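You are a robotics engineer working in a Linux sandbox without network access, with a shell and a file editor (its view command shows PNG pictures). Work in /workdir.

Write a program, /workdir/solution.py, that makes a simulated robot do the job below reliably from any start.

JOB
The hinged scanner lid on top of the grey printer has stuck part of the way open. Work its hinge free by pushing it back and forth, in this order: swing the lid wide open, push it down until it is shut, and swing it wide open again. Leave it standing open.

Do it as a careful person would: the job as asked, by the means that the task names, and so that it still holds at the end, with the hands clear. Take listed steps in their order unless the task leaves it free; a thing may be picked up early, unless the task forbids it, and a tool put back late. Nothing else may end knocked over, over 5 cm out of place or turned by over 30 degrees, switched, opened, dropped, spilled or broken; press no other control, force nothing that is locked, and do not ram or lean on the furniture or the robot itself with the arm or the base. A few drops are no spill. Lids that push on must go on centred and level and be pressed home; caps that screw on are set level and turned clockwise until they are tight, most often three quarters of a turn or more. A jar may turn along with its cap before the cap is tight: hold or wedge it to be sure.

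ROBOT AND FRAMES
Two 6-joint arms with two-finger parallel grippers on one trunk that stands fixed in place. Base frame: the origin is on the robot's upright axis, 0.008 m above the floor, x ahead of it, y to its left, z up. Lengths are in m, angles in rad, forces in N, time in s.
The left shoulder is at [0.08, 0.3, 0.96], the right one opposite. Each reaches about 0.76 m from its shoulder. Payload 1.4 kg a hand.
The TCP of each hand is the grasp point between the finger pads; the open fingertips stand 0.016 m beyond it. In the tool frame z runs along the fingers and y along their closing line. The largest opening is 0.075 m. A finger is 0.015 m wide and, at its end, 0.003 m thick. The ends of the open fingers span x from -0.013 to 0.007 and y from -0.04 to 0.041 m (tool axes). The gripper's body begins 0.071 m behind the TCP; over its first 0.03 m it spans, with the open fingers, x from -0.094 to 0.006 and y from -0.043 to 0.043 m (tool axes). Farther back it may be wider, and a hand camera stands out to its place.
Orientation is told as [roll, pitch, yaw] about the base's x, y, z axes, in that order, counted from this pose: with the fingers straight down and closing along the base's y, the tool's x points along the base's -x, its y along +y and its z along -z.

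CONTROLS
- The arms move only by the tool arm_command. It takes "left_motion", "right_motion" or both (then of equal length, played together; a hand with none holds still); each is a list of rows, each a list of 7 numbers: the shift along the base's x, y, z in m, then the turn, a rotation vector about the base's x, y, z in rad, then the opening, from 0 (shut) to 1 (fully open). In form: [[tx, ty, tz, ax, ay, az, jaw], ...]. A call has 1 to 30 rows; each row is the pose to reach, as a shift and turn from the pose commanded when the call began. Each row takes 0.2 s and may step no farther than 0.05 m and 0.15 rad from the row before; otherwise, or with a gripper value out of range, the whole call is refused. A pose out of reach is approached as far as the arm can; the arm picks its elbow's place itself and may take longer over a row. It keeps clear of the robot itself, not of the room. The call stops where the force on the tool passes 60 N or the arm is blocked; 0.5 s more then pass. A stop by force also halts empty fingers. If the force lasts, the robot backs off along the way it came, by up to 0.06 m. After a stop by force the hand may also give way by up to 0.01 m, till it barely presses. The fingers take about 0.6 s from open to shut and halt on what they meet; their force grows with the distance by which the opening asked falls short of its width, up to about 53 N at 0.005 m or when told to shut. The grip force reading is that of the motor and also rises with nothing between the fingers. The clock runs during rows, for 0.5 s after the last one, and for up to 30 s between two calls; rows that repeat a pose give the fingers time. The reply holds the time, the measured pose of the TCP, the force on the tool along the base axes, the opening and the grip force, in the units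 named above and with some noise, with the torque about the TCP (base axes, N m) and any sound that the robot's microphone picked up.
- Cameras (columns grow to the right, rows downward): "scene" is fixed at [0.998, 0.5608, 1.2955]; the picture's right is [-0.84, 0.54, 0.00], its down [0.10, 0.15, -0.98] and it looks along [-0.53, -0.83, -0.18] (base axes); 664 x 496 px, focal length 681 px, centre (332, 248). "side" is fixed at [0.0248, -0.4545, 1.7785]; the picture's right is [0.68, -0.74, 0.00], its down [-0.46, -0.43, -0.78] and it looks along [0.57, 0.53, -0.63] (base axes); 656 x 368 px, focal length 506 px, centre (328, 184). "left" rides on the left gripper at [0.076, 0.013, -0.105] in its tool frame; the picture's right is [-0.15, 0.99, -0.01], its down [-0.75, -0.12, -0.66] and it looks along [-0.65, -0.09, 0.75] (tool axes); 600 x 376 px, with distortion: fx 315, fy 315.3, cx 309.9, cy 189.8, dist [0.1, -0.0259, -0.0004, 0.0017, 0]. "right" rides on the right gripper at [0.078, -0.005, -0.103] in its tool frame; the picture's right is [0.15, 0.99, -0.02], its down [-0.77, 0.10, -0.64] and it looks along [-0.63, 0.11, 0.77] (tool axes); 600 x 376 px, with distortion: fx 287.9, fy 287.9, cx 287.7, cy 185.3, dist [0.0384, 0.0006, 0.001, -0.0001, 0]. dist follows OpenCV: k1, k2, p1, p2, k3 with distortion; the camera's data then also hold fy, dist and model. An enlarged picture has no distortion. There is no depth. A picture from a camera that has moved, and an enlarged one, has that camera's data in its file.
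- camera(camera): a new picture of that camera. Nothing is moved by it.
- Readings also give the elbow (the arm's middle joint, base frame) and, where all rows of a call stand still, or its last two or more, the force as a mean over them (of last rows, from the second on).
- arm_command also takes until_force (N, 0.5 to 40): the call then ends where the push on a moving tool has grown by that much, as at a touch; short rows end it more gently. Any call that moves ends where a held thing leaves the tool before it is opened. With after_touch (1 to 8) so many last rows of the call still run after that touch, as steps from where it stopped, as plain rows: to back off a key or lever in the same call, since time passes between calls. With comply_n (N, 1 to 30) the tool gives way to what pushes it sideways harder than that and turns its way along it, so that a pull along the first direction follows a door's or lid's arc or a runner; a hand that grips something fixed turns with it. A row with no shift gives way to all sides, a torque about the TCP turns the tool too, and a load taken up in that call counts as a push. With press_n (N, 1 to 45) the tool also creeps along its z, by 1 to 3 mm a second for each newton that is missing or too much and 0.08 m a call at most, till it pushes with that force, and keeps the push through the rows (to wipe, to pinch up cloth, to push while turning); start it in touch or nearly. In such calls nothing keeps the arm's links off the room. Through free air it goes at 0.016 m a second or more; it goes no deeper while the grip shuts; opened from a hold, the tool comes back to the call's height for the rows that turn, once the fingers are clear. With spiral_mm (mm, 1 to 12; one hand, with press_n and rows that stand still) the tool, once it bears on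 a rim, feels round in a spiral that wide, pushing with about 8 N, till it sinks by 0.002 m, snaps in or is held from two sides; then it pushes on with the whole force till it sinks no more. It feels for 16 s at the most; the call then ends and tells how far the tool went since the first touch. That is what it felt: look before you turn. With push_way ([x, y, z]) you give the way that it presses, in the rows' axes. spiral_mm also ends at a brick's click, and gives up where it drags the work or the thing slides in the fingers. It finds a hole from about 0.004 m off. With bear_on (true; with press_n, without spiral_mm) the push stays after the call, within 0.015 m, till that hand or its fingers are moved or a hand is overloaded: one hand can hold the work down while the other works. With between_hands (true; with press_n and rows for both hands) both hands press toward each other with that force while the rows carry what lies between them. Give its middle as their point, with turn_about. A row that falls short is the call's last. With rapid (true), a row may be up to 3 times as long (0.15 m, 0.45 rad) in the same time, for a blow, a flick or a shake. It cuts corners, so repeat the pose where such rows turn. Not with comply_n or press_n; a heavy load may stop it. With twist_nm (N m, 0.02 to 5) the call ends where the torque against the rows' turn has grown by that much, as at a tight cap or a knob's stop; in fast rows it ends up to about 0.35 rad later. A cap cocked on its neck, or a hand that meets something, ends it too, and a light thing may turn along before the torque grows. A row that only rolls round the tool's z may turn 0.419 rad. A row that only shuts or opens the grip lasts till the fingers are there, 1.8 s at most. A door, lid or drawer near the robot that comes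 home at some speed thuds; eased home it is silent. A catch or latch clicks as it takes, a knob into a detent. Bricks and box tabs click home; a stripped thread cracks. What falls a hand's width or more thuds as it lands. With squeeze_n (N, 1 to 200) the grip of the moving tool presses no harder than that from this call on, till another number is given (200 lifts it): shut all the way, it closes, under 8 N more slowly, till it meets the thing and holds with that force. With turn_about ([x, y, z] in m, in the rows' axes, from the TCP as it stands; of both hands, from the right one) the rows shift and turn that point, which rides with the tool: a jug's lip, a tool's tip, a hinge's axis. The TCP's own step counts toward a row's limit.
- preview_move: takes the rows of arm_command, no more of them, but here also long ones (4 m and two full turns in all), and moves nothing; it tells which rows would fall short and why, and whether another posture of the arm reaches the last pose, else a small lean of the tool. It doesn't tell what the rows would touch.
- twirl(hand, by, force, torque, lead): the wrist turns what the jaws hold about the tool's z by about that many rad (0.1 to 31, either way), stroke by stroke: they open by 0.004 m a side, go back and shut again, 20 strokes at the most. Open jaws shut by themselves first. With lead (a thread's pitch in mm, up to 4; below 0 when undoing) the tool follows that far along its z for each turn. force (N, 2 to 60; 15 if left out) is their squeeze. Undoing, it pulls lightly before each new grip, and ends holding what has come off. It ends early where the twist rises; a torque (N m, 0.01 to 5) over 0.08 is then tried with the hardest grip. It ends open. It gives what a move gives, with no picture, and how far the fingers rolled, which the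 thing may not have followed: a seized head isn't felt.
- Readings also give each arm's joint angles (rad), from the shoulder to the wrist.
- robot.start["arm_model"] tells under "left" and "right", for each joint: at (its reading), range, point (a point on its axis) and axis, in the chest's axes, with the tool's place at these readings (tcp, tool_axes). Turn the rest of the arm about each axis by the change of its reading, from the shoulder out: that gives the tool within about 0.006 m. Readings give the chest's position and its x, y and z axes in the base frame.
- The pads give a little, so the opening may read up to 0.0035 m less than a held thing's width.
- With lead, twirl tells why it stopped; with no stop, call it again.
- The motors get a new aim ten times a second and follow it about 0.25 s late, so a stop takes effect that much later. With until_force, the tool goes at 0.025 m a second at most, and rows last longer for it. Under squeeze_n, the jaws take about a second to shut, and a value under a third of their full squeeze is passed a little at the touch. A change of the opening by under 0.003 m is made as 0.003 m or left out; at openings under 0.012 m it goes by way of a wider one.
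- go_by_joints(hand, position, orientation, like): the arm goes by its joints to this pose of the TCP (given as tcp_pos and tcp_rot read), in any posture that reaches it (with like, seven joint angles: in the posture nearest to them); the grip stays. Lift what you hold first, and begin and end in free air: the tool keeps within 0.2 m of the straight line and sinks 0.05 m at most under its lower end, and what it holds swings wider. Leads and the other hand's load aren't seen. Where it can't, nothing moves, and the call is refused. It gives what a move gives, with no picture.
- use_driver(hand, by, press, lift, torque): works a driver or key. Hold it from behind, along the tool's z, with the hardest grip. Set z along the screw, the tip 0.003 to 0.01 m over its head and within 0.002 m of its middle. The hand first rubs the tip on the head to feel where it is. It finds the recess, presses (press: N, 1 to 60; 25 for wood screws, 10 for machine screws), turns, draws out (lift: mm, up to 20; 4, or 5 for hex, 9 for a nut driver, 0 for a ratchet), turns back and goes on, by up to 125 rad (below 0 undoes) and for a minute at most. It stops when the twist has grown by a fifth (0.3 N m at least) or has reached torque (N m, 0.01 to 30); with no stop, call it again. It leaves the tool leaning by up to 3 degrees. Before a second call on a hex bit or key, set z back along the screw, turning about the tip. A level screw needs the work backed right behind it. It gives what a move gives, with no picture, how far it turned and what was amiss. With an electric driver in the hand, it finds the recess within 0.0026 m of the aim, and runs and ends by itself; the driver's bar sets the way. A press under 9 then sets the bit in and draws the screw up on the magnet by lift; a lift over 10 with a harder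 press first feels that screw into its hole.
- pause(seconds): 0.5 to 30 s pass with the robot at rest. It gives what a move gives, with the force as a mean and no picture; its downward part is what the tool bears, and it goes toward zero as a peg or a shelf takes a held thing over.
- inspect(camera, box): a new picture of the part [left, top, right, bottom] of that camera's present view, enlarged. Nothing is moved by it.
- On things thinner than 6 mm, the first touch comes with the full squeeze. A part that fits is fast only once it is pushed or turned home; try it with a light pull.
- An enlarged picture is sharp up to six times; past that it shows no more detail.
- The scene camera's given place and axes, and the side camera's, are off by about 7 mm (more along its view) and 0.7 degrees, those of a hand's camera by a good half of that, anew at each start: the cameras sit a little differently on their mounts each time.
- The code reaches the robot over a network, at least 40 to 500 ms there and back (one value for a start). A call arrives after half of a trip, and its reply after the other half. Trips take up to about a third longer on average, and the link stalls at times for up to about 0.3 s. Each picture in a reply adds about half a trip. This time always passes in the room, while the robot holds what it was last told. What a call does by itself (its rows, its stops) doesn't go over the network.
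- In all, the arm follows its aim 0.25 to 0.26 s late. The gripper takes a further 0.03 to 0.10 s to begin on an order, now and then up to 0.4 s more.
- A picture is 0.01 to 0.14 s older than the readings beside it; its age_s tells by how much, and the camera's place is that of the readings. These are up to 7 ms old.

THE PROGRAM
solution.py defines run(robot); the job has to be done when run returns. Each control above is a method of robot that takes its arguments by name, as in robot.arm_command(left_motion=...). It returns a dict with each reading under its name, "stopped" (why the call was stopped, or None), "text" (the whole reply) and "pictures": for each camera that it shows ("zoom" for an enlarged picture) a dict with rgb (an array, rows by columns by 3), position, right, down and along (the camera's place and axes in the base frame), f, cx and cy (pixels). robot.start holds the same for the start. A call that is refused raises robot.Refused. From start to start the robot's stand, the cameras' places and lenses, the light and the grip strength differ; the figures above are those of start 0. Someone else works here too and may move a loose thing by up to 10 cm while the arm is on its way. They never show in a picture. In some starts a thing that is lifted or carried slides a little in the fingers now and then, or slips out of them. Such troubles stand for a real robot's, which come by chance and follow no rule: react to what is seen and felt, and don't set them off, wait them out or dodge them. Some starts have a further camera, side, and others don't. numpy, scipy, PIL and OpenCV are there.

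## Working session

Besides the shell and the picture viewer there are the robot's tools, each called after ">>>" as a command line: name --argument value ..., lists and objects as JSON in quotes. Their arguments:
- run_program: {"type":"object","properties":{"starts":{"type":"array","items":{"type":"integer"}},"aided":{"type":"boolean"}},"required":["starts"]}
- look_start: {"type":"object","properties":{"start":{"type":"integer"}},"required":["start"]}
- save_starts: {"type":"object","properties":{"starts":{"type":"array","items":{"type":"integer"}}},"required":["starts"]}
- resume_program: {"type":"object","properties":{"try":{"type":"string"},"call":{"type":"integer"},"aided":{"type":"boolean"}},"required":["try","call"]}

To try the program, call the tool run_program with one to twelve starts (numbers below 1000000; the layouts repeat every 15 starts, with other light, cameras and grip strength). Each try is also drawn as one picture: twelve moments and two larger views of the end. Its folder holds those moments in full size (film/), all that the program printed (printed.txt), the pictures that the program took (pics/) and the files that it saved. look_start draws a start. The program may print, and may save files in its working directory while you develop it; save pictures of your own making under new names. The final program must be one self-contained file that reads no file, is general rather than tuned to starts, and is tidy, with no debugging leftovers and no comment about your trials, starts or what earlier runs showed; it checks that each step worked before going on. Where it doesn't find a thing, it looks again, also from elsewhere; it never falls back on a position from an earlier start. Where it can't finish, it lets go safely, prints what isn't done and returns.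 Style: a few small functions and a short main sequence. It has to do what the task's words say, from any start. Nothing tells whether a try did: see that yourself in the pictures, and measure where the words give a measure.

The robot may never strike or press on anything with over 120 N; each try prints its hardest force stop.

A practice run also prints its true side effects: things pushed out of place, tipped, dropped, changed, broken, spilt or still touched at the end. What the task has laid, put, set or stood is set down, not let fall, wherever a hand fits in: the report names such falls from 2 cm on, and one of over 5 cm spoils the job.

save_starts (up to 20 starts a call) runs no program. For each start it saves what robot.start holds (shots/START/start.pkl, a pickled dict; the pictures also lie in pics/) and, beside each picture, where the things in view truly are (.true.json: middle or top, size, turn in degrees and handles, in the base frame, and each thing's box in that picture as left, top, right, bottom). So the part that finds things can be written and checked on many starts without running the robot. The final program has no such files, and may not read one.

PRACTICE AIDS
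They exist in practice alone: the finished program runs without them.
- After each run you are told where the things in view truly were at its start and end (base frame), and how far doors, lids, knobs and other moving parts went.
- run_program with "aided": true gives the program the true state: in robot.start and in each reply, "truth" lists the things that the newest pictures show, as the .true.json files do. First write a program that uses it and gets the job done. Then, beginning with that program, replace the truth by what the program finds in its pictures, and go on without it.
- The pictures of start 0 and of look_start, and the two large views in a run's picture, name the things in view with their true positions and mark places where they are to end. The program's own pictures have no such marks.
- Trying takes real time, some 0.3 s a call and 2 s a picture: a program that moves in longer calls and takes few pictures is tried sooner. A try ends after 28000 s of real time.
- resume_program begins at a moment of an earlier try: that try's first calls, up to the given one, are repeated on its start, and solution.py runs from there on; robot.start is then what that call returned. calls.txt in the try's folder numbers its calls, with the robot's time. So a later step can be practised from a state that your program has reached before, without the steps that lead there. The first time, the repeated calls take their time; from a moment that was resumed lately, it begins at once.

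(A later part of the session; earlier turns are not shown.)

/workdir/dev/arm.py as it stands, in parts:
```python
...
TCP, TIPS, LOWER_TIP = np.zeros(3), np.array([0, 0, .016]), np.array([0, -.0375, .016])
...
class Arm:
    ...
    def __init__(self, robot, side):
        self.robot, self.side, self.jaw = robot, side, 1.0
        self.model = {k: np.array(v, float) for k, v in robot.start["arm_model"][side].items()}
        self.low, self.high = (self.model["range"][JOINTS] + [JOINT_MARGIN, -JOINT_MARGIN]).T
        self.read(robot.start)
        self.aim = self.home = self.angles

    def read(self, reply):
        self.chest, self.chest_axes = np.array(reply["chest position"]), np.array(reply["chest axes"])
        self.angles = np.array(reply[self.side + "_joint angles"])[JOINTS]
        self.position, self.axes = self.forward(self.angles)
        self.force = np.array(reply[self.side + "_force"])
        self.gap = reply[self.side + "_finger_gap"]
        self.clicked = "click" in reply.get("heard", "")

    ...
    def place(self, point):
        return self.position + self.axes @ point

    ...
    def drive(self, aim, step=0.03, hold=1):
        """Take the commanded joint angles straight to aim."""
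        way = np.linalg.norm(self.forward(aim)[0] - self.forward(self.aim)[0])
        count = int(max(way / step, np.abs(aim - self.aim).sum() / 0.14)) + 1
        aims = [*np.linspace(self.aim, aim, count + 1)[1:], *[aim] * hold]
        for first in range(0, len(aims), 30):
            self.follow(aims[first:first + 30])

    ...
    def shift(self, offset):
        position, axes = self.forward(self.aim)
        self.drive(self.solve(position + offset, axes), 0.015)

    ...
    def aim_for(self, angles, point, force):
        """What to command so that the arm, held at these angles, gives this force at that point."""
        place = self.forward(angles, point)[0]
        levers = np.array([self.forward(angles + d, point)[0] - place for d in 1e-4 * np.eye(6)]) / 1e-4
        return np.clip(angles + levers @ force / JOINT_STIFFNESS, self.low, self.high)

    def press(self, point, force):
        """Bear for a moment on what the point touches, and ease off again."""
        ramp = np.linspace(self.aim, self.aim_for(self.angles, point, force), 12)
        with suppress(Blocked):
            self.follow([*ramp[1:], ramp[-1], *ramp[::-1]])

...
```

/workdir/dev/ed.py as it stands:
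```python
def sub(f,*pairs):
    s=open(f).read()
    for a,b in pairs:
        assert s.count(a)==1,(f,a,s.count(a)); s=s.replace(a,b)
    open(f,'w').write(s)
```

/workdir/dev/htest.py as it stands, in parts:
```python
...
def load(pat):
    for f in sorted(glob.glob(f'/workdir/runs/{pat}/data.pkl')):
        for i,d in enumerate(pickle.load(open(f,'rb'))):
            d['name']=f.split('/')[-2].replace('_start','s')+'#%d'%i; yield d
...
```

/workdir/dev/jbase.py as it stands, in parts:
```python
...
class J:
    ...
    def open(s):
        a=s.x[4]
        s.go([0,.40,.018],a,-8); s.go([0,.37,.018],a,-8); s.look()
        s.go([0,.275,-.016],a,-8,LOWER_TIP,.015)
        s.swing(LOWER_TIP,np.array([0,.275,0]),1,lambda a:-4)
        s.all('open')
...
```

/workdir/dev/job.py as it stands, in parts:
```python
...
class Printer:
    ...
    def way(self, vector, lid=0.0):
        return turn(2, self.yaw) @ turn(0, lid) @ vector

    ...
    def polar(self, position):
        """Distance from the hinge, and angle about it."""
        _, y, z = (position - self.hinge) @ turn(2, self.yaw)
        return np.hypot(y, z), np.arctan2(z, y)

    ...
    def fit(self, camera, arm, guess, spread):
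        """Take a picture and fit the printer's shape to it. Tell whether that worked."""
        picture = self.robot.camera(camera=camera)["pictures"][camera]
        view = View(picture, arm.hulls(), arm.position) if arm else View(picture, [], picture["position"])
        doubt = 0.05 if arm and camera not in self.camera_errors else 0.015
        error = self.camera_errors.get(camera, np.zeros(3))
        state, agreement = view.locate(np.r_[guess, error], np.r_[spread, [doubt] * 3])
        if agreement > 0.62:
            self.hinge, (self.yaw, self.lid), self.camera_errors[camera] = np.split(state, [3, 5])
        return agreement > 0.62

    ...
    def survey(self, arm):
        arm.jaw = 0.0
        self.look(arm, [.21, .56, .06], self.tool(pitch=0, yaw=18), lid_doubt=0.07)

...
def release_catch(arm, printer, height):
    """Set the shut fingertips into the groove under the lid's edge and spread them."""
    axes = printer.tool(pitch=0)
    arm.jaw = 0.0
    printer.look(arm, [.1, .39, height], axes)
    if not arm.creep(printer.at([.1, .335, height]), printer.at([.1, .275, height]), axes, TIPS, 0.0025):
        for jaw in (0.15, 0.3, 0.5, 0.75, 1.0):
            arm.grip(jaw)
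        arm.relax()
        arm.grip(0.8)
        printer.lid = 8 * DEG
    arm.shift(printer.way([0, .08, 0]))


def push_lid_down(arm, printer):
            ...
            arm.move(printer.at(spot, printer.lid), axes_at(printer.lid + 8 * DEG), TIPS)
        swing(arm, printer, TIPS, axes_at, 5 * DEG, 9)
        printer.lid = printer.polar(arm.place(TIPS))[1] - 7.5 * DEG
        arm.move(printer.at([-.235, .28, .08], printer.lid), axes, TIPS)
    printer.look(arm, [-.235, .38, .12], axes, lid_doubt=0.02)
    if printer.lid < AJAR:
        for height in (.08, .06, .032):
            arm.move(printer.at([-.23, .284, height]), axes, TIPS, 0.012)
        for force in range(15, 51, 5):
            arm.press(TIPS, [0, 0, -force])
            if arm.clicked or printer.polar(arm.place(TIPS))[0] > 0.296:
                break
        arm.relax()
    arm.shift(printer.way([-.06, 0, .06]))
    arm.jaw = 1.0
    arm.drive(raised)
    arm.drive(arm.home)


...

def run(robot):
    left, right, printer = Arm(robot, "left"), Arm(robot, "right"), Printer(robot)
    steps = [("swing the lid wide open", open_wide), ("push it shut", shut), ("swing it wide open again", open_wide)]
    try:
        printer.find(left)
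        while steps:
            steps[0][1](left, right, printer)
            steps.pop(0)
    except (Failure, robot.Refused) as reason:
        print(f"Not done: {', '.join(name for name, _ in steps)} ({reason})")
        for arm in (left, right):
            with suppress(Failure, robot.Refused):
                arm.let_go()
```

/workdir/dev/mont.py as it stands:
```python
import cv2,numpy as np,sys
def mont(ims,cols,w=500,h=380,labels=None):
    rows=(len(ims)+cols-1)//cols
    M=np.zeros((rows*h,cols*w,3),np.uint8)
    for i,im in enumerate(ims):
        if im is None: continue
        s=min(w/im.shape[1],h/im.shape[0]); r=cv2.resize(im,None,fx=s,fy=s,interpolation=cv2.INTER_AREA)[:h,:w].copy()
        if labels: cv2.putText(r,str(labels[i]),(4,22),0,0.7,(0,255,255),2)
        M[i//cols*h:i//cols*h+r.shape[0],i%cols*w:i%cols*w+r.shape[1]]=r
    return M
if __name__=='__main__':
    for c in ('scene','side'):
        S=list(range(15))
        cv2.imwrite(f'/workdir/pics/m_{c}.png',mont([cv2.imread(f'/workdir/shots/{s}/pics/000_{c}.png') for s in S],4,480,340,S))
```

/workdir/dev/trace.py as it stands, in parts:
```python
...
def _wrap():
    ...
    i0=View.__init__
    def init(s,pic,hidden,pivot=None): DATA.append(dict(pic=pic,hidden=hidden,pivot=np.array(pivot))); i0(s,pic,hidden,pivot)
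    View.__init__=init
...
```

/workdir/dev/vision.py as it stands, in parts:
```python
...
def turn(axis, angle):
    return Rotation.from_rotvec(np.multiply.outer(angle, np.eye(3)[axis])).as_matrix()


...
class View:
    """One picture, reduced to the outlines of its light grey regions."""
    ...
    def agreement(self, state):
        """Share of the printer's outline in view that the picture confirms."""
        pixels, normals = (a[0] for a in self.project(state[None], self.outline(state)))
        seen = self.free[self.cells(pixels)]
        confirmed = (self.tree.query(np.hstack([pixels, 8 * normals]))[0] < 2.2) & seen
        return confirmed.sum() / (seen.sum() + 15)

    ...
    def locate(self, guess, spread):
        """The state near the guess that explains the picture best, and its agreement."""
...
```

```bash
cd /workdir/dev; cp arm.py arm_027.py; cp job.py job_027.py; cp vision.py vision_027.py
python3 - <<'E'
from ed import sub
sub('arm.py',
 ('self.robot, self.side, self.jaw = robot, side, 1.0','self.robot, self.side, self.jaw, self.clicked = robot, side, 1.0, False'),
 ('self.clicked = "click" in','self.clicked |= "click" in'))
sub('job.py',
 ('''    arm.jaw = 0.0
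    arm.shift([-.05, 0, .15])''','''    arm.jaw, arm.clicked = 0.0, False
    arm.shift([-.05, 0, .15])'''),
 ('''        for force in range(15, 51, 5):
            arm.press(TIPS, [0, 0, -force])
            if arm.clicked or printer.polar(arm.place(TIPS))[0] > 0.296:
                break
''','''        for force in range(15, 56, 5):
            if arm.clicked or printer.polar(arm.place(TIPS))[0] > 0.296:
                break
            arm.press(TIPS, [0, 0, -force])
'''),
 ('''        if agreement > 0.62:''','''        if agreement > 0.5:'''),
 ('''        return agreement > 0.62''','''        return agreement > 0.5'''),
 ('''axes, TIPS, 0.0025):
''','''axes, TIPS, 0.0025):
        arm.drive(arm.aim_for(arm.angles, TIPS, printer.way([0, -5, 0])))
'''))
sub('trace.py',
 ("def run(robot):\n    try: _run(robot)","""class _Spy:
    def __init__(s,r): s.r=r
    def __getattr__(s,k): return getattr(s.r,k)
    def camera(s,**k):
        r=s.r.camera(**k); CTX['truth']=r.get('truth'); return r
def run(robot):
    try: _run(_Spy(robot))"""),
 ("DATA.append(dict(pic=pic,","DATA.append(dict(truth=CTX.get('truth'),pic=pic,"))
E
cd ..; cat dev/vision.py dev/arm.py dev/job.py dev/trace.py > solution.py; python3 -c "import solution"; cat shots/0/pics/*scene*.true.json 2>/dev/null | head -c 1500; ls shots | head -50 | tr '\n' ' '; cat dev/htest.py | head -40
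```

```text
{"time_s": 0.0, "things": [{"name": "printer scanner lid", "centre": [0.783, -0.135, 1.017], "handles": [[0.654, -0.009, 1.032]], "moves": "turns", "axis": [0.75, 0.67, 0.0], "pivot": [0.86, -0.239, 0.952], "now": 12.0, "shut_open": [0.0, 36.0], "box": [0, 230, 360, 496]}, {"name": "printer clean button", "centre": [0.441, -0.116, 0.856], "handles": [[0.439, -0.114, 0.858]], "moves": "slides", "axis": [0.49, -0.55, -0.67], "now": -0.0, "shut_open": [0.0, 0.003], "box": [396, 449, 407, 461]}, {"name": "printer copy button", "centre": [0.471, -0.089, 0.856], "handles": [[0.469, -0.088, 0.858]], "moves": "slides", "axis": [0.49, -0.55, -0.67], "now": -0.0, "shut_open": [0.0, 0.003], "box": [391, 463, 402, 475]}, {"name": "printer scan button", "centre": [0.504, -0.059, 0.856], "handles": [[0.503, -0.058, 0.858]], "moves": "slides", "axis": [0.49, -0.55, -0.67], "now": -0.0, "shut_open": [0.0, 0.003], "box": [384, 479, 396, 493]}, {"name": "printer power button", "centre": [0.538, -0.029, 0.856], "handles": [[0.536, -0.028, 0.858]], "moves": "slides", "axis": [0.49, -0.55, -0.67], "now": -0.0, "shut_open": [0.0, 0.003]}, {"name": "dresser top right drawer", "centre": [0.539, -0.124, 0.582], "handles": [[0.425, 0.005, 0.601]], "moves": "slides", "axis": [-0.66, 0.75, 0.0], "now": 0.0, "shut_open": [0.0, 0.304]}, {"name": "paper stack", "centre": [0.627, -0.054, 0.737], "size": [0.216, 0.279, 0.024], "yaw": -138.0, "tilt": 0, "foot_top_z": [0.725, 0.749]}, {"name": "printer paper t0 1 10 11 12 13 14 15 16 17 18 19 2 20 21 22 23 24 25 26 27 28 29 3 4 5 500030 500031 500032 500033 500034 500035 500036 500037 500038 500039 6 7 8 9 import sys,time,pickle,glob
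sys.path.insert(0,'/workdir/dev')
import numpy as np,cv2
import vision as V
from mont import mont
np.set_printoptions(precision=3,suppress=True,linewidth=200)
def load(pat):
    for f in sorted(glob.glob(f'/workdir/runs/{pat}/data.pkl')):
        for i,d in enumerate(pickle.load(open(f,'rb'))):
            d['name']=f.split('/')[-2].replace('_start','s')+'#%d'%i; yield d
def draw(v,pic,st):
    im=pic['rgb'][...,::-1].copy()
    if 'dist' in pic: im=cv2.undistort(im,np.array([[v.focal[0],0,v.centre[0]],[0,v.focal[1],v.centre[1]],[0,0,1]]),np.array(pic['dist']))
    im[~v.free]=im[~v.free]//2+np.array([40,0,0],np.uint8)
    px,n=(a[0] for a in v.project(st[None],v.outline(st))); ok=v.tree.query(np.hstack([px,8*n]))[0]<2.2
    for p,o in zip(px,ok):
        if np.abs(p).max()<2000: cv2.circle(im,tuple(int(x) for x in np.rint(p*16)),24,(0,255,255) if o else (0,0,255),-1,cv2.LINE_AA,4)
    return im
if __name__=='__main__':
    rng=np.random.default_rng(1); ims=[];lab=[]
    for d in load(sys.argv[1]):
        if d['c'] not in('left','right'): continue
        t=time.time(); v=V.View(d['pic'],d['hidden'],d['pivot'])
        S=np.array([.015,.015,.015,.03,.06,.04,.04,.04]); g=d['x']+np.r_[rng.normal(size=5)*S[:5]*.7,0,0,0]
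        x,q=v.locate(g,S)
        e=V.turn(2,d['x'][3]).T@(x[:3]+V.turn(2,x[3])@[0,.3,0]-d['x'][:3])-[0,.3,0]
        print(d['name'],d['c'],d['tag'],'q %.2f'%q,np.round(e*1000),'yaw %.1f lid %.1f (%.1f)'%(np.degrees(x[3]-d['x'][3]),np.degrees(x[4]-d['x'][4]),np.degrees(d['x'][4])),np.degrees(x[5:]@d['axes']).round(1),'t %.1f'%(time.time()-t),flush=True)
        ims.append(draw(v,d['pic'],x)); lab.append(d['name']+' %.2f'%q)
    cv2.imwrite('/workdir/pics/hfit.png',mont(ims[:12],3,600,376,lab[:12]))
```

>>> run_program --starts '[1,111,100,108,110]' --aided true

```text
start 1: the program ran to its end; ended at 372 s after 233 calls; force stops 0; side effects: none; picture: runs/028_start1/film.png
truly, at the start (base frame, m): printer scanner lid middle [0.796, -0.01, 1.023], turned to 12.0 degrees (shut 0.0, open 36.0); printer clean button middle [0.454, -0.037, 0.861], slid to -0.0 (shut 0.0, open 0.003); printer power button middle [0.539, 0.062, 0.861], slid to -0.0 (shut 0.0, open 0.003); printer copy button middle [0.48, -0.007, 0.861], slid to -0.0 (shut 0.0, open 0.003); paper stack middle [0.63, 0.049, 0.742], turned -130.0 degrees; printer paper tray middle [0.639, 0.042, 0.731], slid to 0.0 (shut 0.0, open 0.17); dresser top right drawer middle [0.552, -0.032, 0.587], slid to 0.0 (shut 0.0, open 0.304)
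truly, at the end (base frame, m): printer scanner lid middle [0.786, -0.009, 1.066], turned to 33.7 degrees (shut 0.0, open 36.0); printer clean button middle [0.419, -0.019, 0.861], slid to -0.0 (shut 0.0, open 0.003); printer copy button middle [0.445, 0.012, 0.861], slid to -0.0 (shut 0.0, open 0.003); dresser top right drawer middle [0.552, -0.032, 0.587], slid to 0.0 (shut 0.0, open 0.304); paper stack middle [0.595, 0.07, 0.742], turned -130.0 degrees; printer paper tray middle [0.603, 0.063, 0.731], slid to 0.0001 (shut 0.0, open 0.17)
truly, parts that move: printer scanner lid turns from 0 (shut) to 36 (open) degrees: 12 at the start, 0 to 34 on the way, 33.7 at the end; printer clean button slides from 0 (shut) to 3 (open) mm: -0 at the start, -0 to -0 on the way, -0 at the end; printer power button slides from 0 (shut) to 3 (open) mm: -0 at the start, -0 to -0 on the way, -0 at the end; printer copy button slides from 0 (shut) to 3 (open) mm: -0 at the start, -0 to -0 on the way, -0 at the end; printer paper tray slides from 0 (shut) to 170 (open) mm: 0 at the start, 0 to 0.1 on the way, 0.1 at the end; dresser top right drawer slides from 0 (shut) to 304 (open) mm: 0 at the start, 0 to 0 on the way, 0 at the end; printer scan button slides from 0 (shut) to 3 (open) mm: -0 at the start, -0 to -0 on the way, -0 at the end; dresser top left drawer slides from 0 (shut) to 304 (open) mm: 0 at the start, 0 to 0 on the way, 0 at the end

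start 111: the program ran to its end; ended at 393 s after 245 calls; force stops 0; side effects: none; picture: runs/028_start111/film.png
truly, at the start (base frame, m): printer scanner lid middle [0.798, 0.036, 1.022], turned to 11.0 degrees (shut 0.0, open 36.0); printer power button middle [0.538, 0.09, 0.862], slid to -0.0 (shut 0.0, open 0.003); printer scan button middle [0.511, 0.054, 0.862], slid to -0.0 (shut 0.0, open 0.003); printer clean button middle [0.46, -0.014, 0.862], slid to -0.0 (shut 0.0, open 0.003); printer copy button middle [0.484, 0.018, 0.862], slid to -0.0 (shut 0.0, open 0.003); paper stack middle [0.63, 0.084, 0.744], turned -127.0 degrees; printer paper tray middle [0.639, 0.077, 0.732], slid to 0.0 (shut 0.0, open 0.17)
truly, at the end (base frame, m): printer scanner lid middle [0.788, 0.038, 1.066], turned to 33.2 degrees (shut 0.0, open 36.0); printer clean button middle [0.423, 0.007, 0.862], slid to -0.0 (shut 0.0, open 0.003); printer copy button middle [0.447, 0.039, 0.862], slid to -0.0 (shut 0.0, open 0.003); printer scan button middle [0.474, 0.075, 0.862], slid to -0.0 (shut 0.0, open 0.003); printer power button middle [0.501, 0.112, 0.862], slid to -0.0 (shut 0.0, open 0.003)
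truly, parts that move: printer scanner lid turns from 0 (shut) to 36 (open) degrees: 11 at the start, -0 to 34.1 on the way, 33.2 at the end; printer power button slides from 0 (shut) to 3 (open) mm: -0 at the start, -0 to -0 on the way, -0 at the end; printer scan button slides from 0 (shut) to 3 (open) mm: -0 at the start, -0 to -0 on the way, -0 at the end; printer clean button slides from 0 (shut) to 3 (open) mm: -0 at the start, -0 to -0 on the way, -0 at the end; printer copy button slides from 0 (shut) to 3 (open) mm: -0 at the start, -0 to -0 on the way, -0 at the end; printer paper tray slides from 0 (shut) to 170 (open) mm: 0 at the start, 0 to 0 on the way, 0 at the end; dresser top left drawer slides from 0 (shut) to 304 (open) mm: 0 at the start, 0 to 0 on the way, 0 at the end; dresser top right drawer slides from 0 (shut) to 304 (open) mm: 0 at the start, 0 to 0 on the way, 0 at the end

start 100: the program ran to its end; ended at 454 s after 245 calls; force stops 0; side effects: none; picture: runs/028_start100/film.png
truly, at the start (base frame, m): printer scanner lid middle [0.797, -0.041, 1.032], turned to 10.8 degrees (shut 0.0, open 36.0); printer clean button middle [0.458, -0.082, 0.873], slid to -0.0 (shut 0.0, open 0.003); printer copy button middle [0.483, -0.051, 0.873], slid to -0.0 (shut 0.0, open 0.003); printer scan button middle [0.51, -0.015, 0.873], slid to -0.0 (shut 0.0, open 0.003); paper stack middle [0.63, 0.011, 0.754], turned -128.0 degrees; dresser top right drawer middle [0.555, -0.073, 0.599], slid to 0.0 (shut 0.0, open 0.304); printer paper tray middle [0.639, 0.004, 0.742], slid to 0.0 (shut 0.0, open 0.17); shredder mode dial middle [0.483, 0.389, 0.47], turned to 0.0 degrees (shut 0.0, open 120.0)
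truly, at the end (base frame, m): printer scanner lid middle [0.788, -0.037, 1.078], turned to 33.9 degrees (shut 0.0, open 36.0); printer clean button middle [0.423, -0.078, 0.873], slid to -0.0 (shut 0.0, open 0.003); printer copy button middle [0.446, -0.045, 0.873], slid to -0.0 (shut 0.0, open 0.003); dresser top right drawer middle [0.555, -0.073, 0.599], slid to 0.0 (shut 0.0, open 0.304); paper stack middle [0.588, 0.027, 0.754], turned -125.0 degrees; printer paper tray middle [0.597, 0.02, 0.742], slid to 0.0021 (shut 0.0, open 0.17)
truly, parts that move: printer scanner lid turns from 0 (shut) to 36 (open) degrees: 10.8 at the start, -0 to 33.9 on the way, 33.9 at the end; printer clean button slides from 0 (shut) to 3 (open) mm: -0 at the start, -0 to -0 on the way, -0 at the end; printer copy button slides from 0 (shut) to 3 (open) mm: -0 at the start, -0 to -0 on the way, -0 at the end; printer scan button slides from 0 (shut) to 3 (open) mm: -0 at the start, -0 to -0 on the way, -0 at the end; dresser top right drawer slides from 0 (shut) to 304 (open) mm: 0 at the start, 0 to 0 on the way, 0 at the end; printer paper tray slides from 0 (shut) to 170 (open) mm: 0 at the start, 0 to 2.1 on the way, 2.1 at the end; shredder mode dial turns from 0 (shut) to 120 (open) degrees: 0 at the start, 0 to 0 on the way, 0 at the end; dresser top left drawer slides from 0 (shut) to 304 (open) mm: 0 at the start, 0 to 0 on the way, 0 at the end

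start 108: the program ran to its end; ended at 400 s after 243 calls; force stops 0; side effects: none; picture: runs/028_start108/film.png
truly, at the start (base frame, m): printer scanner lid middle [0.803, -0.052, 1.031], turned to 10.8 degrees (shut 0.0, open 36.0); printer clean button middle [0.464, -0.096, 0.872], slid to -0.0 (shut 0.0, open 0.003); printer copy button middle [0.488, -0.064, 0.872], slid to -0.0 (shut 0.0, open 0.003); printer scan button middle [0.516, -0.029, 0.872], slid to -0.0 (shut 0.0, open 0.003); printer power button middle [0.544, 0.007, 0.872], slid to -0.0 (shut 0.0, open 0.003); dresser top right drawer middle [0.561, -0.086, 0.598], slid to 0.0 (shut 0.0, open 0.304); paper stack middle [0.636, -0.001, 0.754], turned -128.0 degrees; printer paper tray middle [0.645, -0.008, 0.742], slid to 0.0 (shut 0.0, open 0.17); shredder mode dial middle [0.486, 0.376, 0.469], turned to 0.0 degrees (shut 0.0, open 120.0)
truly, at the end (base frame, m): printer scanner lid middle [0.797, -0.05, 1.076], turned to 32.8 degrees (shut 0.0, open 36.0); printer clean button middle [0.433, -0.089, 0.872], slid to -0.0 (shut 0.0, open 0.003); printer copy button middle [0.456, -0.057, 0.872], slid to -0.0 (shut 0.0, open 0.003); printer scan button middle [0.482, -0.02, 0.872], slid to -0.0 (shut 0.0, open 0.003); printer power button middle [0.508, 0.017, 0.872], slid to -0.0 (shut 0.0, open 0.003); paper stack middle [0.601, 0.013, 0.754], turned -125.0 degrees; dresser top right drawer middle [0.561, -0.086, 0.598], slid to 0.0 (shut 0.0, open 0.304); printer paper tray middle [0.61, 0.006, 0.742], slid to 0.0 (shut 0.0, open 0.17)
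truly, parts that move: printer scanner lid turns from 0 (shut) to 36 (open) degrees: 10.8 at the start, -0 to 33.1 on the way, 32.8 at the end; printer clean button slides from 0 (shut) to 3 (open) mm: -0 at the start, -0 to -0 on the way, -0 at the end; printer copy button slides from 0 (shut) to 3 (open) mm: -0 at the start, -0 to -0 on the way, -0 at the end; printer scan button slides from 0 (shut) to 3 (open) mm: -0 at the start, -0 to -0 on the way, -0 at the end; printer power button slides from 0 (shut) to 3 (open) mm: -0 at the start, -0 to -0 on the way, -0 at the end; dresser top right drawer slides from 0 (shut) to 304 (open) mm: 0 at the start, 0 to 0 on the way, 0 at the end; printer paper tray slides from 0 (shut) to 170 (open) mm: 0 at the start, 0 to 0.1 on the way, 0 at the end; shredder mode dial turns from 0 (shut) to 120 (open) degrees: 0 at the start, 0 to 0 on the way, 0 at the end

start 110: the program ran to its end; ended at 696 s after 340 calls; force stops 0; side effects: none; picture: runs/028_start110/film.png
truly, at the start (base frame, m): printer scanner lid middle [0.792, -0.183, 1.032], turned to 13.3 degrees (shut 0.0, open 36.0); printer scan button middle [0.509, -0.118, 0.868], slid to -0.0 (shut 0.0, open 0.003); dresser top right drawer middle [0.546, -0.181, 0.594], slid to 0.0 (shut 0.0, open 0.304); paper stack middle [0.632, -0.108, 0.749], turned -136.0 degrees; printer paper tray middle [0.64, -0.116, 0.737], slid to 0.0 (shut 0.0, open 0.17); shredder mode dial middle [0.536, 0.287, 0.465], turned to 0.0 degrees (shut 0.0, open 120.0)
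truly, at the end (base frame, m): printer scanner lid middle [0.78, -0.179, 1.074], turned to 34.7 degrees (shut 0.0, open 36.0); printer clean button middle [0.413, -0.152, 0.868], slid to -0.0 (shut 0.0, open 0.003); printer copy button middle [0.442, -0.124, 0.868], slid to -0.0 (shut 0.0, open 0.003); printer scan button middle [0.474, -0.092, 0.868], slid to -0.0 (shut 0.0, open 0.003); printer power button middle [0.506, -0.06, 0.868], slid to -0.0 (shut 0.0, open 0.003); paper stack middle [0.596, -0.081, 0.749], turned -135.0 degrees; printer paper tray middle [0.604, -0.088, 0.737], slid to 0.0 (shut 0.0, open 0.17); dresser top right drawer middle [0.546, -0.181, 0.594], slid to 0.0 (shut 0.0, open 0.304)
truly, parts that move: printer scanner lid turns from 0 (shut) to 36 (open) degrees: 13.3 at the start, 0.4 to 35.2 on the way, 34.7 at the end; printer scan button slides from 0 (shut) to 3 (open) mm: -0 at the start, -0 to -0 on the way, -0 at the end; dresser top right drawer slides from 0 (shut) to 304 (open) mm: 0 at the start, 0 to 0 on the way, 0 at the end; printer paper tray slides from 0 (shut) to 170 (open) mm: 0 at the start, 0 to 0 on the way, 0 at the end; shredder mode dial turns from 0 (shut) to 120 (open) degrees: 0 at the start, 0 to 0 on the way, 0 at the end; printer power button slides from 0 (shut) to 3 (open) mm: -0 at the start, -0 to -0 on the way, -0 at the end; dresser top left drawer slides from 0 (shut) to 304 (open) mm: 0 at the start, 0 to 0 on the way, 0 at the end; dresser middle drawer slides from 0 (shut) to 304 (open) mm: 0 at the start, 0 to 0 on the way, 0 at the end
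```

```bash
cd /workdir; python3 dev/ls3.py 028; python3 dev/ls2.py 028_start110 | cut -c1-170; grep -n draw_forward runs/028_start100/log.txt | cut -c1-150
```

```text
1 q0.77 [11.8|] lift(13.5 r270) [21.1|0] draw(22) [20.9|43] lift(13.5 r289) [33.2|45] press(40 r287) [0.0|42] rel(299) [8.0|43] lift(15 r284) [33.0|45] 
100 q0.69 [10.7|] lift(12 r277) [21.4|0] draw(36) [21.0|51] lift(12 r286) [33.3|52] press(15 r287) [0.0|45] rel(293) [8.1|47] lift(13.5 r293) [33.1|50] 
108 q0.68 [10.7|] lift(13.5 r272) [21.1|0] draw(25) [21.0|46] lift(13.5 r289) [32.5|47] press(15 r288) [0.0|43] rel(291) [8.9|43] lift(13.5 r285) [32.3|44] 
110 q0.56 [13.1|] BLK lift(12 r280) [21.1|0] draw(15) [20.9|46] lift(12 r298 SLID) [31.7|49] lift(0 r283) [34.1|49] down [0.2|45] rel(299) [8.0|46] BLK lift(0 r268) [9.2|46] lift(13.5 r302 SLID) [33.6|47] BLK lift(0 r286) [33.6|48] 
111 q0.76 [11.0|] lift(13.5 r270) [21.3|0] draw(19) [21.1|44] lift(13.5 r274) [33.7|45] press(15 r286) [0.0|43] rel(293) [8.9|41] lift(15 r271) [32.8|43] 
# 028_start110 
== fit 0 scene find q 0.51 lid 13.1 (11.5) chg [ -67. -108. 1.] yaw 44.4 err [-0.7 0.4 0. ] t 16
== fit 1 left survey q 0.80 lid 13.1 (13.1) chg [ 2. -4. 1.] yaw 44.3 err [-0.5 -2.4 0.2] t 2
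== fit 2 left lift_lid q 0.79 lid 13.0 (13.1) chg [-1. 4. 1.] yaw 44.3 err [-0.6 -2.2 0.2] t 1
   creep n17 [0.001, 0.266, 0.043] Fv 15.0
   swing n14 mv [12.0] r 0.269>0.280 a 12.6>22.7 u 0.001 lag 0.222 
!! BLOCKED stopped in row 3 (left hand): the arm was blocked (hand on something outside); the commanded pose is now the measured one
   swing n1 mv [] r 0.280>0.280 a 19.0>19.0 u -0.000 lag 0.014 
== lift_lid () -> True
== fit 3 left survey q 0.81 lid 21.1 (18.4) chg [ 2. -4. -1.] yaw 44.4 err [-0.4 -2.4 0. ] disp 0.1 t 2
   creep n15 [0.035, 0.344, -0.109] Fv 5.0
   draw n14 [0.036, 0.345, -0.108] [0.03, 0.391, -0.108] F -15.0 gap 0.011
== draw_forward (np.float64(0.043893545890309964),) -> None
== fit 4 left survey q 0.80 lid 20.9 (21.1) chg [-9. -1. -1.] yaw 44.6 err [-0.3 -2.5 -0.1] disp 46.1 t 2
== fit 5 left lift_lid q 0.79 lid 20.7 (20.9) chg [-2. 4. 2.] yaw 44.6 err [-0.6 -2.3 0. ] t 2
   creep n18 [-0.0, 0.257, 0.083] Fv 10.0
   swing n11 mv [12.0] r 0.272>0.298 a 20.3>32.9 u 0.001 lag 0.165 
== lift_lid () -> False
== fit 6 left survey q 0.83 lid 31.7 (31.8) chg [ 2. -1. -3.] yaw 44.6 err [-0. -2.5 -0.1] disp 49.0 t 1
== fit 7 left lift_lid q 0.56 lid 31.9 (31.7) chg [3. 3. 5.] yaw 44.5 err [-0.5 -2.3 -0. ] t 11
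   creep n17 [0.001, 0.236, 0.128] Fv 12.0
   swing n14 mv [] r 0.276>0.283 a 31.8>36.2 u 0.003 lag 0.229 
== lift_lid () -> True
== fit 8 left survey q 0.78 lid 34.1 (34.6) chg [-3. -2. -5.] yaw 44.6 err [ 0. -2.5 -0.1] disp 49.7 t 9
== fit 9 right push_lid_down q 0.83 lid 34.9 (34.1) chg [-3. 6. 15.] yaw 44.7 err [ 0.6 -0.1 -2.6] t 1
   swing n27 mv [4.5] r 0.265>0.256 a 43.3>6.9 u -0.243 lag 0.047 
== fit 10 right push_lid_down q 0.78 lid 0.0 (-0.2) chg [-1. -1. -3.] yaw 44.8 err [ 0. 0.6 -2.7] t 1
== push_lid_down () -> None
== fit 11 left survey q 0.79 lid 0.2 (0.0) chg [ 1. -10. -11.] yaw 44.7 err [-0.4 -2.4 -0.2] disp 45.7 t 2
== fit 12 left release_catch q 0.80 lid 0.4 (0.2) chg [-1. -1. -1.] yaw 44.6 err [-0.8 -2.3 -0.1] t 1
   creep n16 [0.1, 0.299, -0.015] Fv 11.0
== release_catch (-0.013,) -> None
== fit 13 left survey q 0.77 lid 8.0 (8.0) chg [4. 1. 2.] yaw 44.6 err [-0.5 -2.4 -0.1] disp 46.0 t 12
== fit 14 left lift_lid q 0.80 lid 7.9 (8.0) chg [-1. -0. -0.] yaw 44.5 err [-1.4 -2.3 0.1] t 1
   creep n17 [0.001, 0.267, 0.021] Fv 9.0
   swing n9 mv [] r 0.267>0.266 a 7.6>9.5 u 0.002 lag 0.189 
!! BLOCKED stopped in row 2 (left hand): the arm was blocked (hand on something outside); the commanded pose is now the measured one
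   swing n1 mv [] r 0.268>0.268 a 8.5>8.5 u 0.002 lag 0.000 
== lift_lid () -> True
== fit 15 left survey q 0.79 lid 9.2 (8.5) chg [2. 1. 1.] yaw 44.6 err [-0.6 -2.5 -0.2] disp 46.5 t 2
== fit 16 left lift_lid q 0.81 lid 9.2 (9.2) chg [-2. -0. -1.] yaw 44.5 err [-1.3 -2.3 0. ] t 1
   creep n17 [0.0, 0.267, 0.026] Fv 10.0
   swing n14 mv [13.5] r 0.267>0.302 a 8.7>34.6 u 0.002 lag 0.186 
== lift_lid () -> False
== fit 17 left survey q 0.82 lid 33.6 (33.6) chg [ 3. 2. -1.] yaw 44.4 err [-0.1 -2.4 0. ] disp 47.8 t 2
== fit 18 left lift_lid q 0.63 lid 33.9 (33.6) chg [2. 2. 4.] yaw 44.3 err [-0.6 -2.3 0.1] t 11
   creep n17 [0.0, 0.231, 0.137] Fv 9.0
   swing n9 mv [] r 0.281>0.284 a 34.4>34.5 u -0.000 lag 0.190 
!! BLOCKED stopped in row 4 (left hand): the arm was blocked (hand on something outside); the commanded pose is now the measured one
   swing n1 mv [] r 0.286>0.286 a 32.5>32.5 u -0.002 lag 0.003 
== lift_lid () -> True
== fit 19 left survey q 0.80 lid 33.6 (32.4) chg [-2. -1. -4.] yaw 44.5 err [-0.1 -2.5 -0.1] disp 48.5 t 1
47:. draw_forward [ 0.038 0.435 -0.08 ] r 0.443 a -10.4 [0. 1. 2.] lag 0.006 gap 0.075
48:. draw_forward/creep [ 0.034 0.412 -0.099] r 0.423 a -13.5 [-1. 4. 2.] lag 0.003 gap 0.075
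49:. draw_forward/creep [ 0.035 0.406 -0.097] r 0.417 a -13.4 [0. 3. 2.] lag 0.002 gap 0.075
50:. draw_forward/creep [ 0.035 0.401 -0.094] r 0.412 a -13.3 [-0. 3. 2.] lag 0.005 gap 0.075
51:. draw_forward/creep [ 0.036 0.398 -0.1 ] r 0.410 a -14.1 [-1. 4. 2.] lag 0.004 gap 0.075
52:. draw_forward/creep [ 0.034 0.391 -0.097] r 0.403 a -14.0 [0. 3. 1.] lag 0.005 gap 0.075
53:. draw_forward/creep [ 0.035 0.387 -0.1 ] r 0.400 a -14.5 [-1. 3. 2.] lag 0.005 gap 0.075
54:. draw_forward/creep [ 0.034 0.382 -0.1 ] r 0.395 a -14.7 [-0. 3. 2.] lag 0.006 gap 0.075
55:. draw_forward/creep [ 0.035 0.377 -0.102] r 0.391 a -15.1 [-1. 3. 2.] lag 0.006 gap 0.075
56:. draw_forward/creep [ 0.036 0.373 -0.106] r 0.388 a -15.8 [-0. 3. 4.] lag 0.004 gap 0.075
57:. draw_forward/creep [ 0.036 0.367 -0.102] r 0.381 a -15.6 [-1. 3. 2.] lag 0.005 gap 0.075
58:. draw_forward/creep [ 0.034 0.362 -0.106] r 0.378 a -16.3 [0. 4. 2.] lag 0.004 gap 0.075
59:. draw_forward/creep [ 0.034 0.356 -0.103] r 0.371 a -16.2 [-2. 4. 2.] lag 0.006 gap 0.075
60:. draw_forward/creep [ 0.036 0.353 -0.108] r 0.369 a -17.1 [-1. 3. 2.] lag 0.005 gap 0.075
61:. draw_forward/creep [ 0.034 0.347 -0.107] r 0.363 a -17.1 [-1. 4. 2.] lag 0.005 gap 0.075
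62:. draw_forward/creep [ 0.034 0.345 -0.111] r 0.362 a -17.8 [-2. 4. 2.] lag 0.004 gap 0.075
63:. draw_forward/grip [ 0.036 0.343 -0.106] r 0.359 a -17.1 [-2. 5. 0.] lag 0.008 gap 0.015
64:. draw_forward/relax [ 0.035 0.343 -0.104] r 0.359 a -16.9 [-2. 5. -0.] lag 0.001 gap 0.014
65:. draw_forward/shift [ 0.037 0.344 -0.104] r 0.359 a -16.8 [ 2. -6. -4.] lag 0.005 gap 0.014
66:. draw_forward/shift [ 0.038 0.344 -0.104] r 0.360 a -16.8 [ 6. -16. -8.] lag 0.008 gap 0.014
67:. draw_forward/shift [ 0.038 0.345 -0.104] r 0.360 a -16.8 [ 7. -25. -10.] lag 0.013 gap 0.014
68:. draw_forward/shift [ 0.037 0.347 -0.104] r 0.362 a -16.6 [ 8. -26. -13.] lag 0.015 gap 0.014
69:. draw_forward/shift [ 0.035 0.351 -0.103] r 0.365 a -16.3 [ 7. -27. -14.] lag 0.017 gap 0.013
70:. draw_forward/shift [ 0.034 0.354 -0.105] r 0.369 a -16.5 [ 6. -29. -15.] lag 0.018 gap 0.013
71:. draw_forward/shift [ 0.032 0.358 -0.104] r 0.373 a -16.2 [ 5. -30. -15.] lag 0.019 gap 0.013
72:. draw_forward/shift [ 0.03 0.363 -0.104] r 0.377 a -15.9 [ 4. -29. -15.] lag 0.020 gap 0.013
73:. draw_forward/shift [ 0.028 0.366 -0.105] r 0.381 a -16.0 [ 3. -30. -14.] lag 0.022 gap 0.013
74:. draw_forward/shift [ 0.026 0.371 -0.104] r 0.386 a -15.6 [ 2. -27. -15.] lag 0.022 gap 0.013
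75:. draw_forward/shift [ 0.025 0.372 -0.105] r 0.387 a -15.8 [ 3. -34. -18.] lag 0.026 gap 0.013
76:. draw_forward/shift [ 0.022 0.38 -0.105] r 0.394 a -15.4 [ 3. -27. -17.] lag 0.026 gap 0.013
77:. draw_forward/shift [ 0.023 0.381 -0.105] r 0.395 a -15.4 [ 3. -34. -18.] lag 0.028 gap 0.013
78:. draw_forward/shift [ 0.021 0.389 -0.106] r 0.403 a -15.3 [ 2. -28. -17.] lag 0.027 gap 0.013
79:. draw_forward/shift [ 0.021 0.389 -0.106] r 0.403 a -15.2 [ 2. -31. -18.] lag 0.028 gap 0.013
80:. draw_forward/shift [ 0.021 0.389 -0.106] r 0.403 a -15.2 [ 3. -34. -18.] lag 0.029 gap 0.013
81:. draw_forward/shift [ 0.022 0.389 -0.105] r 0.403 a -15.2 [ 3. -36. -19.] lag 0.030 gap 0.013
82:. draw_forward/shift [ 0.02 0.394 -0.106] r 0.408 a -15.1 [ 0. -27. -15.] lag 0.027 gap 0.013
83:. draw_forward/relax [ 0.018 0.392 -0.105] r 0.406 a -15.0 [-0. -2. -3.] lag 0.004 gap 0.013
84:. draw_forward/grip [ 0.02 0.344 -0.104] r 0.359 a -16.8 [-1. -0. 1.] lag 0.003 gap 0.075
85:. draw_forward/shift [ 0.021 0.425 -0.092] r 0.435 a -12.2 [ 0. -2. -2.] lag 0.006 gap 0.075
86:== draw_forward (0.044,) -> None
```

```bash
cd /workdir; cat > dev/dtest.py <<'E'
from htest import *
from multiprocessing import Pool
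import os
def truth(d):
    T={t['name']:t for t in (d['truth'] or [])} if not isinstance(d['truth'],dict) else {t['name']:t for t in d['truth']['things']}
    return T
def one(f):
    D=[d for d in pickle.load(open(f,'rb')) if d['tag']=='survey']
    out=[f]; T0=truth(D[0]); x0=D[0]['x']; mid=lambda x:x[:3]+V.turn(2,x[3])@[0,.2,0]
    for d in D[1:]:
        T=truth(d); A=[];B=[]
        for n in T:
            if n in T0 and n.startswith('printer') and 'tray' not in n:
                k='pivot' if 'lid' in n else 'centre'; A.append(T0[n][k][:2]);B.append(T[n][k][:2])
        A,B=np.array(A),np.array(B); a,b=A-A.mean(0),B-B.mean(0)
        th=np.arctan2((a[:,0]*b[:,1]-a[:,1]*b[:,0]).sum(),(a*b).sum())
        m=np.array(T0['printer scanner lid']['pivot'][:2])+(V.turn(2,x0[3])@[0,.2,0])[:2]
        tr=(V.turn(2,th)[:2,:2]@(m-A.mean(0))+B.mean(0)-m)@V.turn(2,x0[3])[:2,:2]
        v=V.View(d['pic'],d['hidden'],d['pivot'])
        s='true %s yaw %.1f lid %.1f |'%(np.round(tr*1000),np.degrees(th),T['printer scanner lid']['now'])
        rep=lambda x:' %s y%.1f l%.1f q%.2f|'%(np.round((mid(x)-mid(x0))@V.turn(2,x0[3])*1000),np.degrees(x[3]-x0[3]),np.degrees(x[4]),v.agreement(x))
        s+=rep(d['x'])
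        for e in(.002,):
            g=np.r_[d['g'][:5],x0[5:]]; S=np.r_[d['S'][:3],.03,d['S'][4],[e]*3]
            s+=rep(v.locate(g,S)[0])
        out.append(s)
    return '\n'.join(out)
if __name__=='__main__':
    with Pool(2) as p:
        for r in p.map(one,sorted(glob.glob(f'/workdir/runs/{sys.argv[1]}/data.pkl')),1): print(r)
E
cd dev; time python3 dtest.py '028_*'
```

```text
/workdir/runs/028_start1/data.pkl
true [0. 0.] yaw 0.0 lid 21.4 | [0. 1. 0.] y0.0 l21.1 q0.81| [0. 0. 0.] y0.2 l21.1 q0.81|
true [-6. 41.] yaw 0.8 lid 21.2 | [-8. 44.  1.] y0.3 l20.9 q0.82| [-6. 42.  1.] y0.8 l20.9 q0.82|
true [-6. 41.] yaw 0.8 lid 34.0 | [-8. 45. -1.] y0.4 l33.2 q0.86| [-7. 44.  1.] y0.5 l33.4 q0.87|
true [-6. 41.] yaw 0.8 lid 0.0 | [-11.  42.  -0.] y0.3 l0.0 q0.83| [-9. 41. -0.] y0.8 l0.0 q0.83|
true [-6. 41.] yaw 0.7 lid 8.2 | [-9. 43.  0.] y0.3 l8.0 q0.83| [-7. 41.  0.] y0.8 l8.0 q0.82|
true [-6. 41.] yaw 0.8 lid 33.7 | [-8. 45. -1.] y0.2 l33.0 q0.87| [-6. 43.  1.] y0.3 l33.1 q0.86|
/workdir/runs/028_start100/data.pkl
true [0. 0.] yaw 0.0 lid 21.4 | [ 1. -0. -1.] y0.1 l21.4 q0.83| [ 1. -0. -0.] y0.1 l21.3 q0.83|
true [-9. 44.] yaw 3.4 lid 21.0 | [-19.  51.  -2.] y1.6 l21.0 q0.84| [-8. 43. -7.] y3.5 l21.5 q0.81|
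true [-9. 44.] yaw 3.4 lid 33.9 | [-18.  52.  -2.] y1.8 l33.3 q0.83| [-8. 48. -1.] y3.0 l33.3 q0.82|
true [-9. 44.] yaw 3.4 lid -0.0 | [-17.  45.  -2.] y2.5 l0.0 q0.83| [-12.  42.  -3.] y3.3 l0.0 q0.84|
true [-9. 44.] yaw 3.4 lid 8.1 | [-13.  47.  -1.] y2.5 l8.1 q0.80| [-8. 45. -3.] y3.4 l8.1 q0.79|
true [-9. 44.] yaw 3.4 lid 33.9 | [-12.  50.  -2.] y2.6 l33.1 q0.82| [-8. 47. -1.] y3.2 l33.2 q0.82|
/workdir/runs/028_start108/data.pkl
true [0. 0.] yaw 0.0 lid 21.4 | [1. 1. 0.] y0.0 l21.1 q0.82| [1. 0. 1.] y0.2 l21.1 q0.83|
true [-6. 40.] yaw 2.9 lid 21.1 | [-15.  46.   0.] y1.2 l21.0 q0.82| [-8. 40.  2.] y2.7 l20.8 q0.76|
true [-6. 40.] yaw 2.9 lid 33.1 | [-14.  47.  -1.] y1.4 l32.5 q0.86| [-7. 40.  1.] y2.9 l32.9 q0.78|
true [-6. 40.] yaw 2.9 lid -0.0 | [-16.  43.  -0.] y1.5 l0.0 q0.87| [-10.  39.   0.] y2.9 l0.0 q0.86|
true [-6. 39.] yaw 2.6 lid 9.0 | [-12.  43.   0.] y1.4 l8.9 q0.84| [-6. 39.  1.] y2.8 l8.8 q0.85|
true [-6. 39.] yaw 2.6 lid 32.8 | [-12.  44.  -0.] y1.5 l32.3 q0.85| [-6. 38.  1.] y2.7 l32.6 q0.79|
/workdir/runs/028_start110/data.pkl
true [0. 0.] yaw 0.0 lid 21.4 | [1. 0. 0.] y0.0 l21.1 q0.81| [ 2. -0.  1.] y0.2 l21.1 q0.80|
true [-6. 46.] yaw 0.6 lid 21.1 | [-8. 46. -1.] y0.3 l20.9 q0.80| [-6. 47.  0.] y0.6 l20.8 q0.79|
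true [-6. 46.] yaw 0.6 lid 32.6 | [-7. 49. -2.] y0.3 l31.7 q0.83| [-5. 47.  1.] y0.6 l31.9 q0.83|
true [-6. 46.] yaw 0.6 lid 35.2 | [-7. 50. -2.] y0.3 l34.1 q0.78| [-5. 48.  1.] y0.7 l34.4 q0.76|
true [-6. 46.] yaw 0.6 lid 0.4 | [-10.  46.  -0.] y0.4 l0.2 q0.79| [-8. 45.  0.] y0.7 l0.2 q0.79|
true [-6. 44.] yaw 0.5 lid 8.1 | [-8. 46.  0.] y0.3 l8.0 q0.77| [-6. 45.  0.] y0.5 l8.0 q0.77|
true [-6. 44.] yaw 0.5 lid 9.4 | [-7. 46.  1.] y0.3 l9.2 q0.79| [-5. 45.  1.] y0.7 l9.2 q0.79|
true [-6. 44.] yaw 0.5 lid 34.5 | [-6. 48. -1.] y0.1 l33.6 q0.82| [-5. 46.  1.] y0.5 l33.7 q0.77|
true [-6. 44.] yaw 0.5 lid 34.7 | [-6. 49. -1.] y0.2 l33.6 q0.80| [-4. 46.  1.] y0.8 l33.8 q0.78|
/workdir/runs/028_start111/data.pkl
true [0. 0.] yaw 0.0 lid 21.4 | [ 1.  0. -1.] y0.0 l21.3 q0.86| [ 1. -0. -1.] y0.2 l21.3 q0.85|
true [-5. 44.] yaw 0.4 lid 21.1 | [-7. 44. -0.] y0.2 l21.1 q0.80| [-7. 44.  0.] y0.4 l21.0 q0.81|
true [-5. 44.] yaw 0.4 lid 34.1 | [-6. 46. -2.] y0.3 l33.7 q0.84| [-5. 44. -1.] y0.6 l33.8 q0.86|
true [-5. 44.] yaw 0.4 lid -0.0 | [-8. 43. -0.] y0.1 l0.0 q0.84| [-7. 42.  0.] y0.4 l0.0 q0.85|
true [-5. 42.] yaw -0.0 lid 8.8 | [-5. 42. -0.] y-0.0 l8.9 q0.82| [-6. 41. -1.] y0.1 l8.9 q0.81|
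true [-5. 42.] yaw -0.0 lid 33.2 | [-5. 44. -2.] y0.1 l32.8 q0.82| [-4. 42. -1.] y0.3 l32.9 q0.85|
real	0m53.302s
user	1m32.007s
sys	0m0.590s
```

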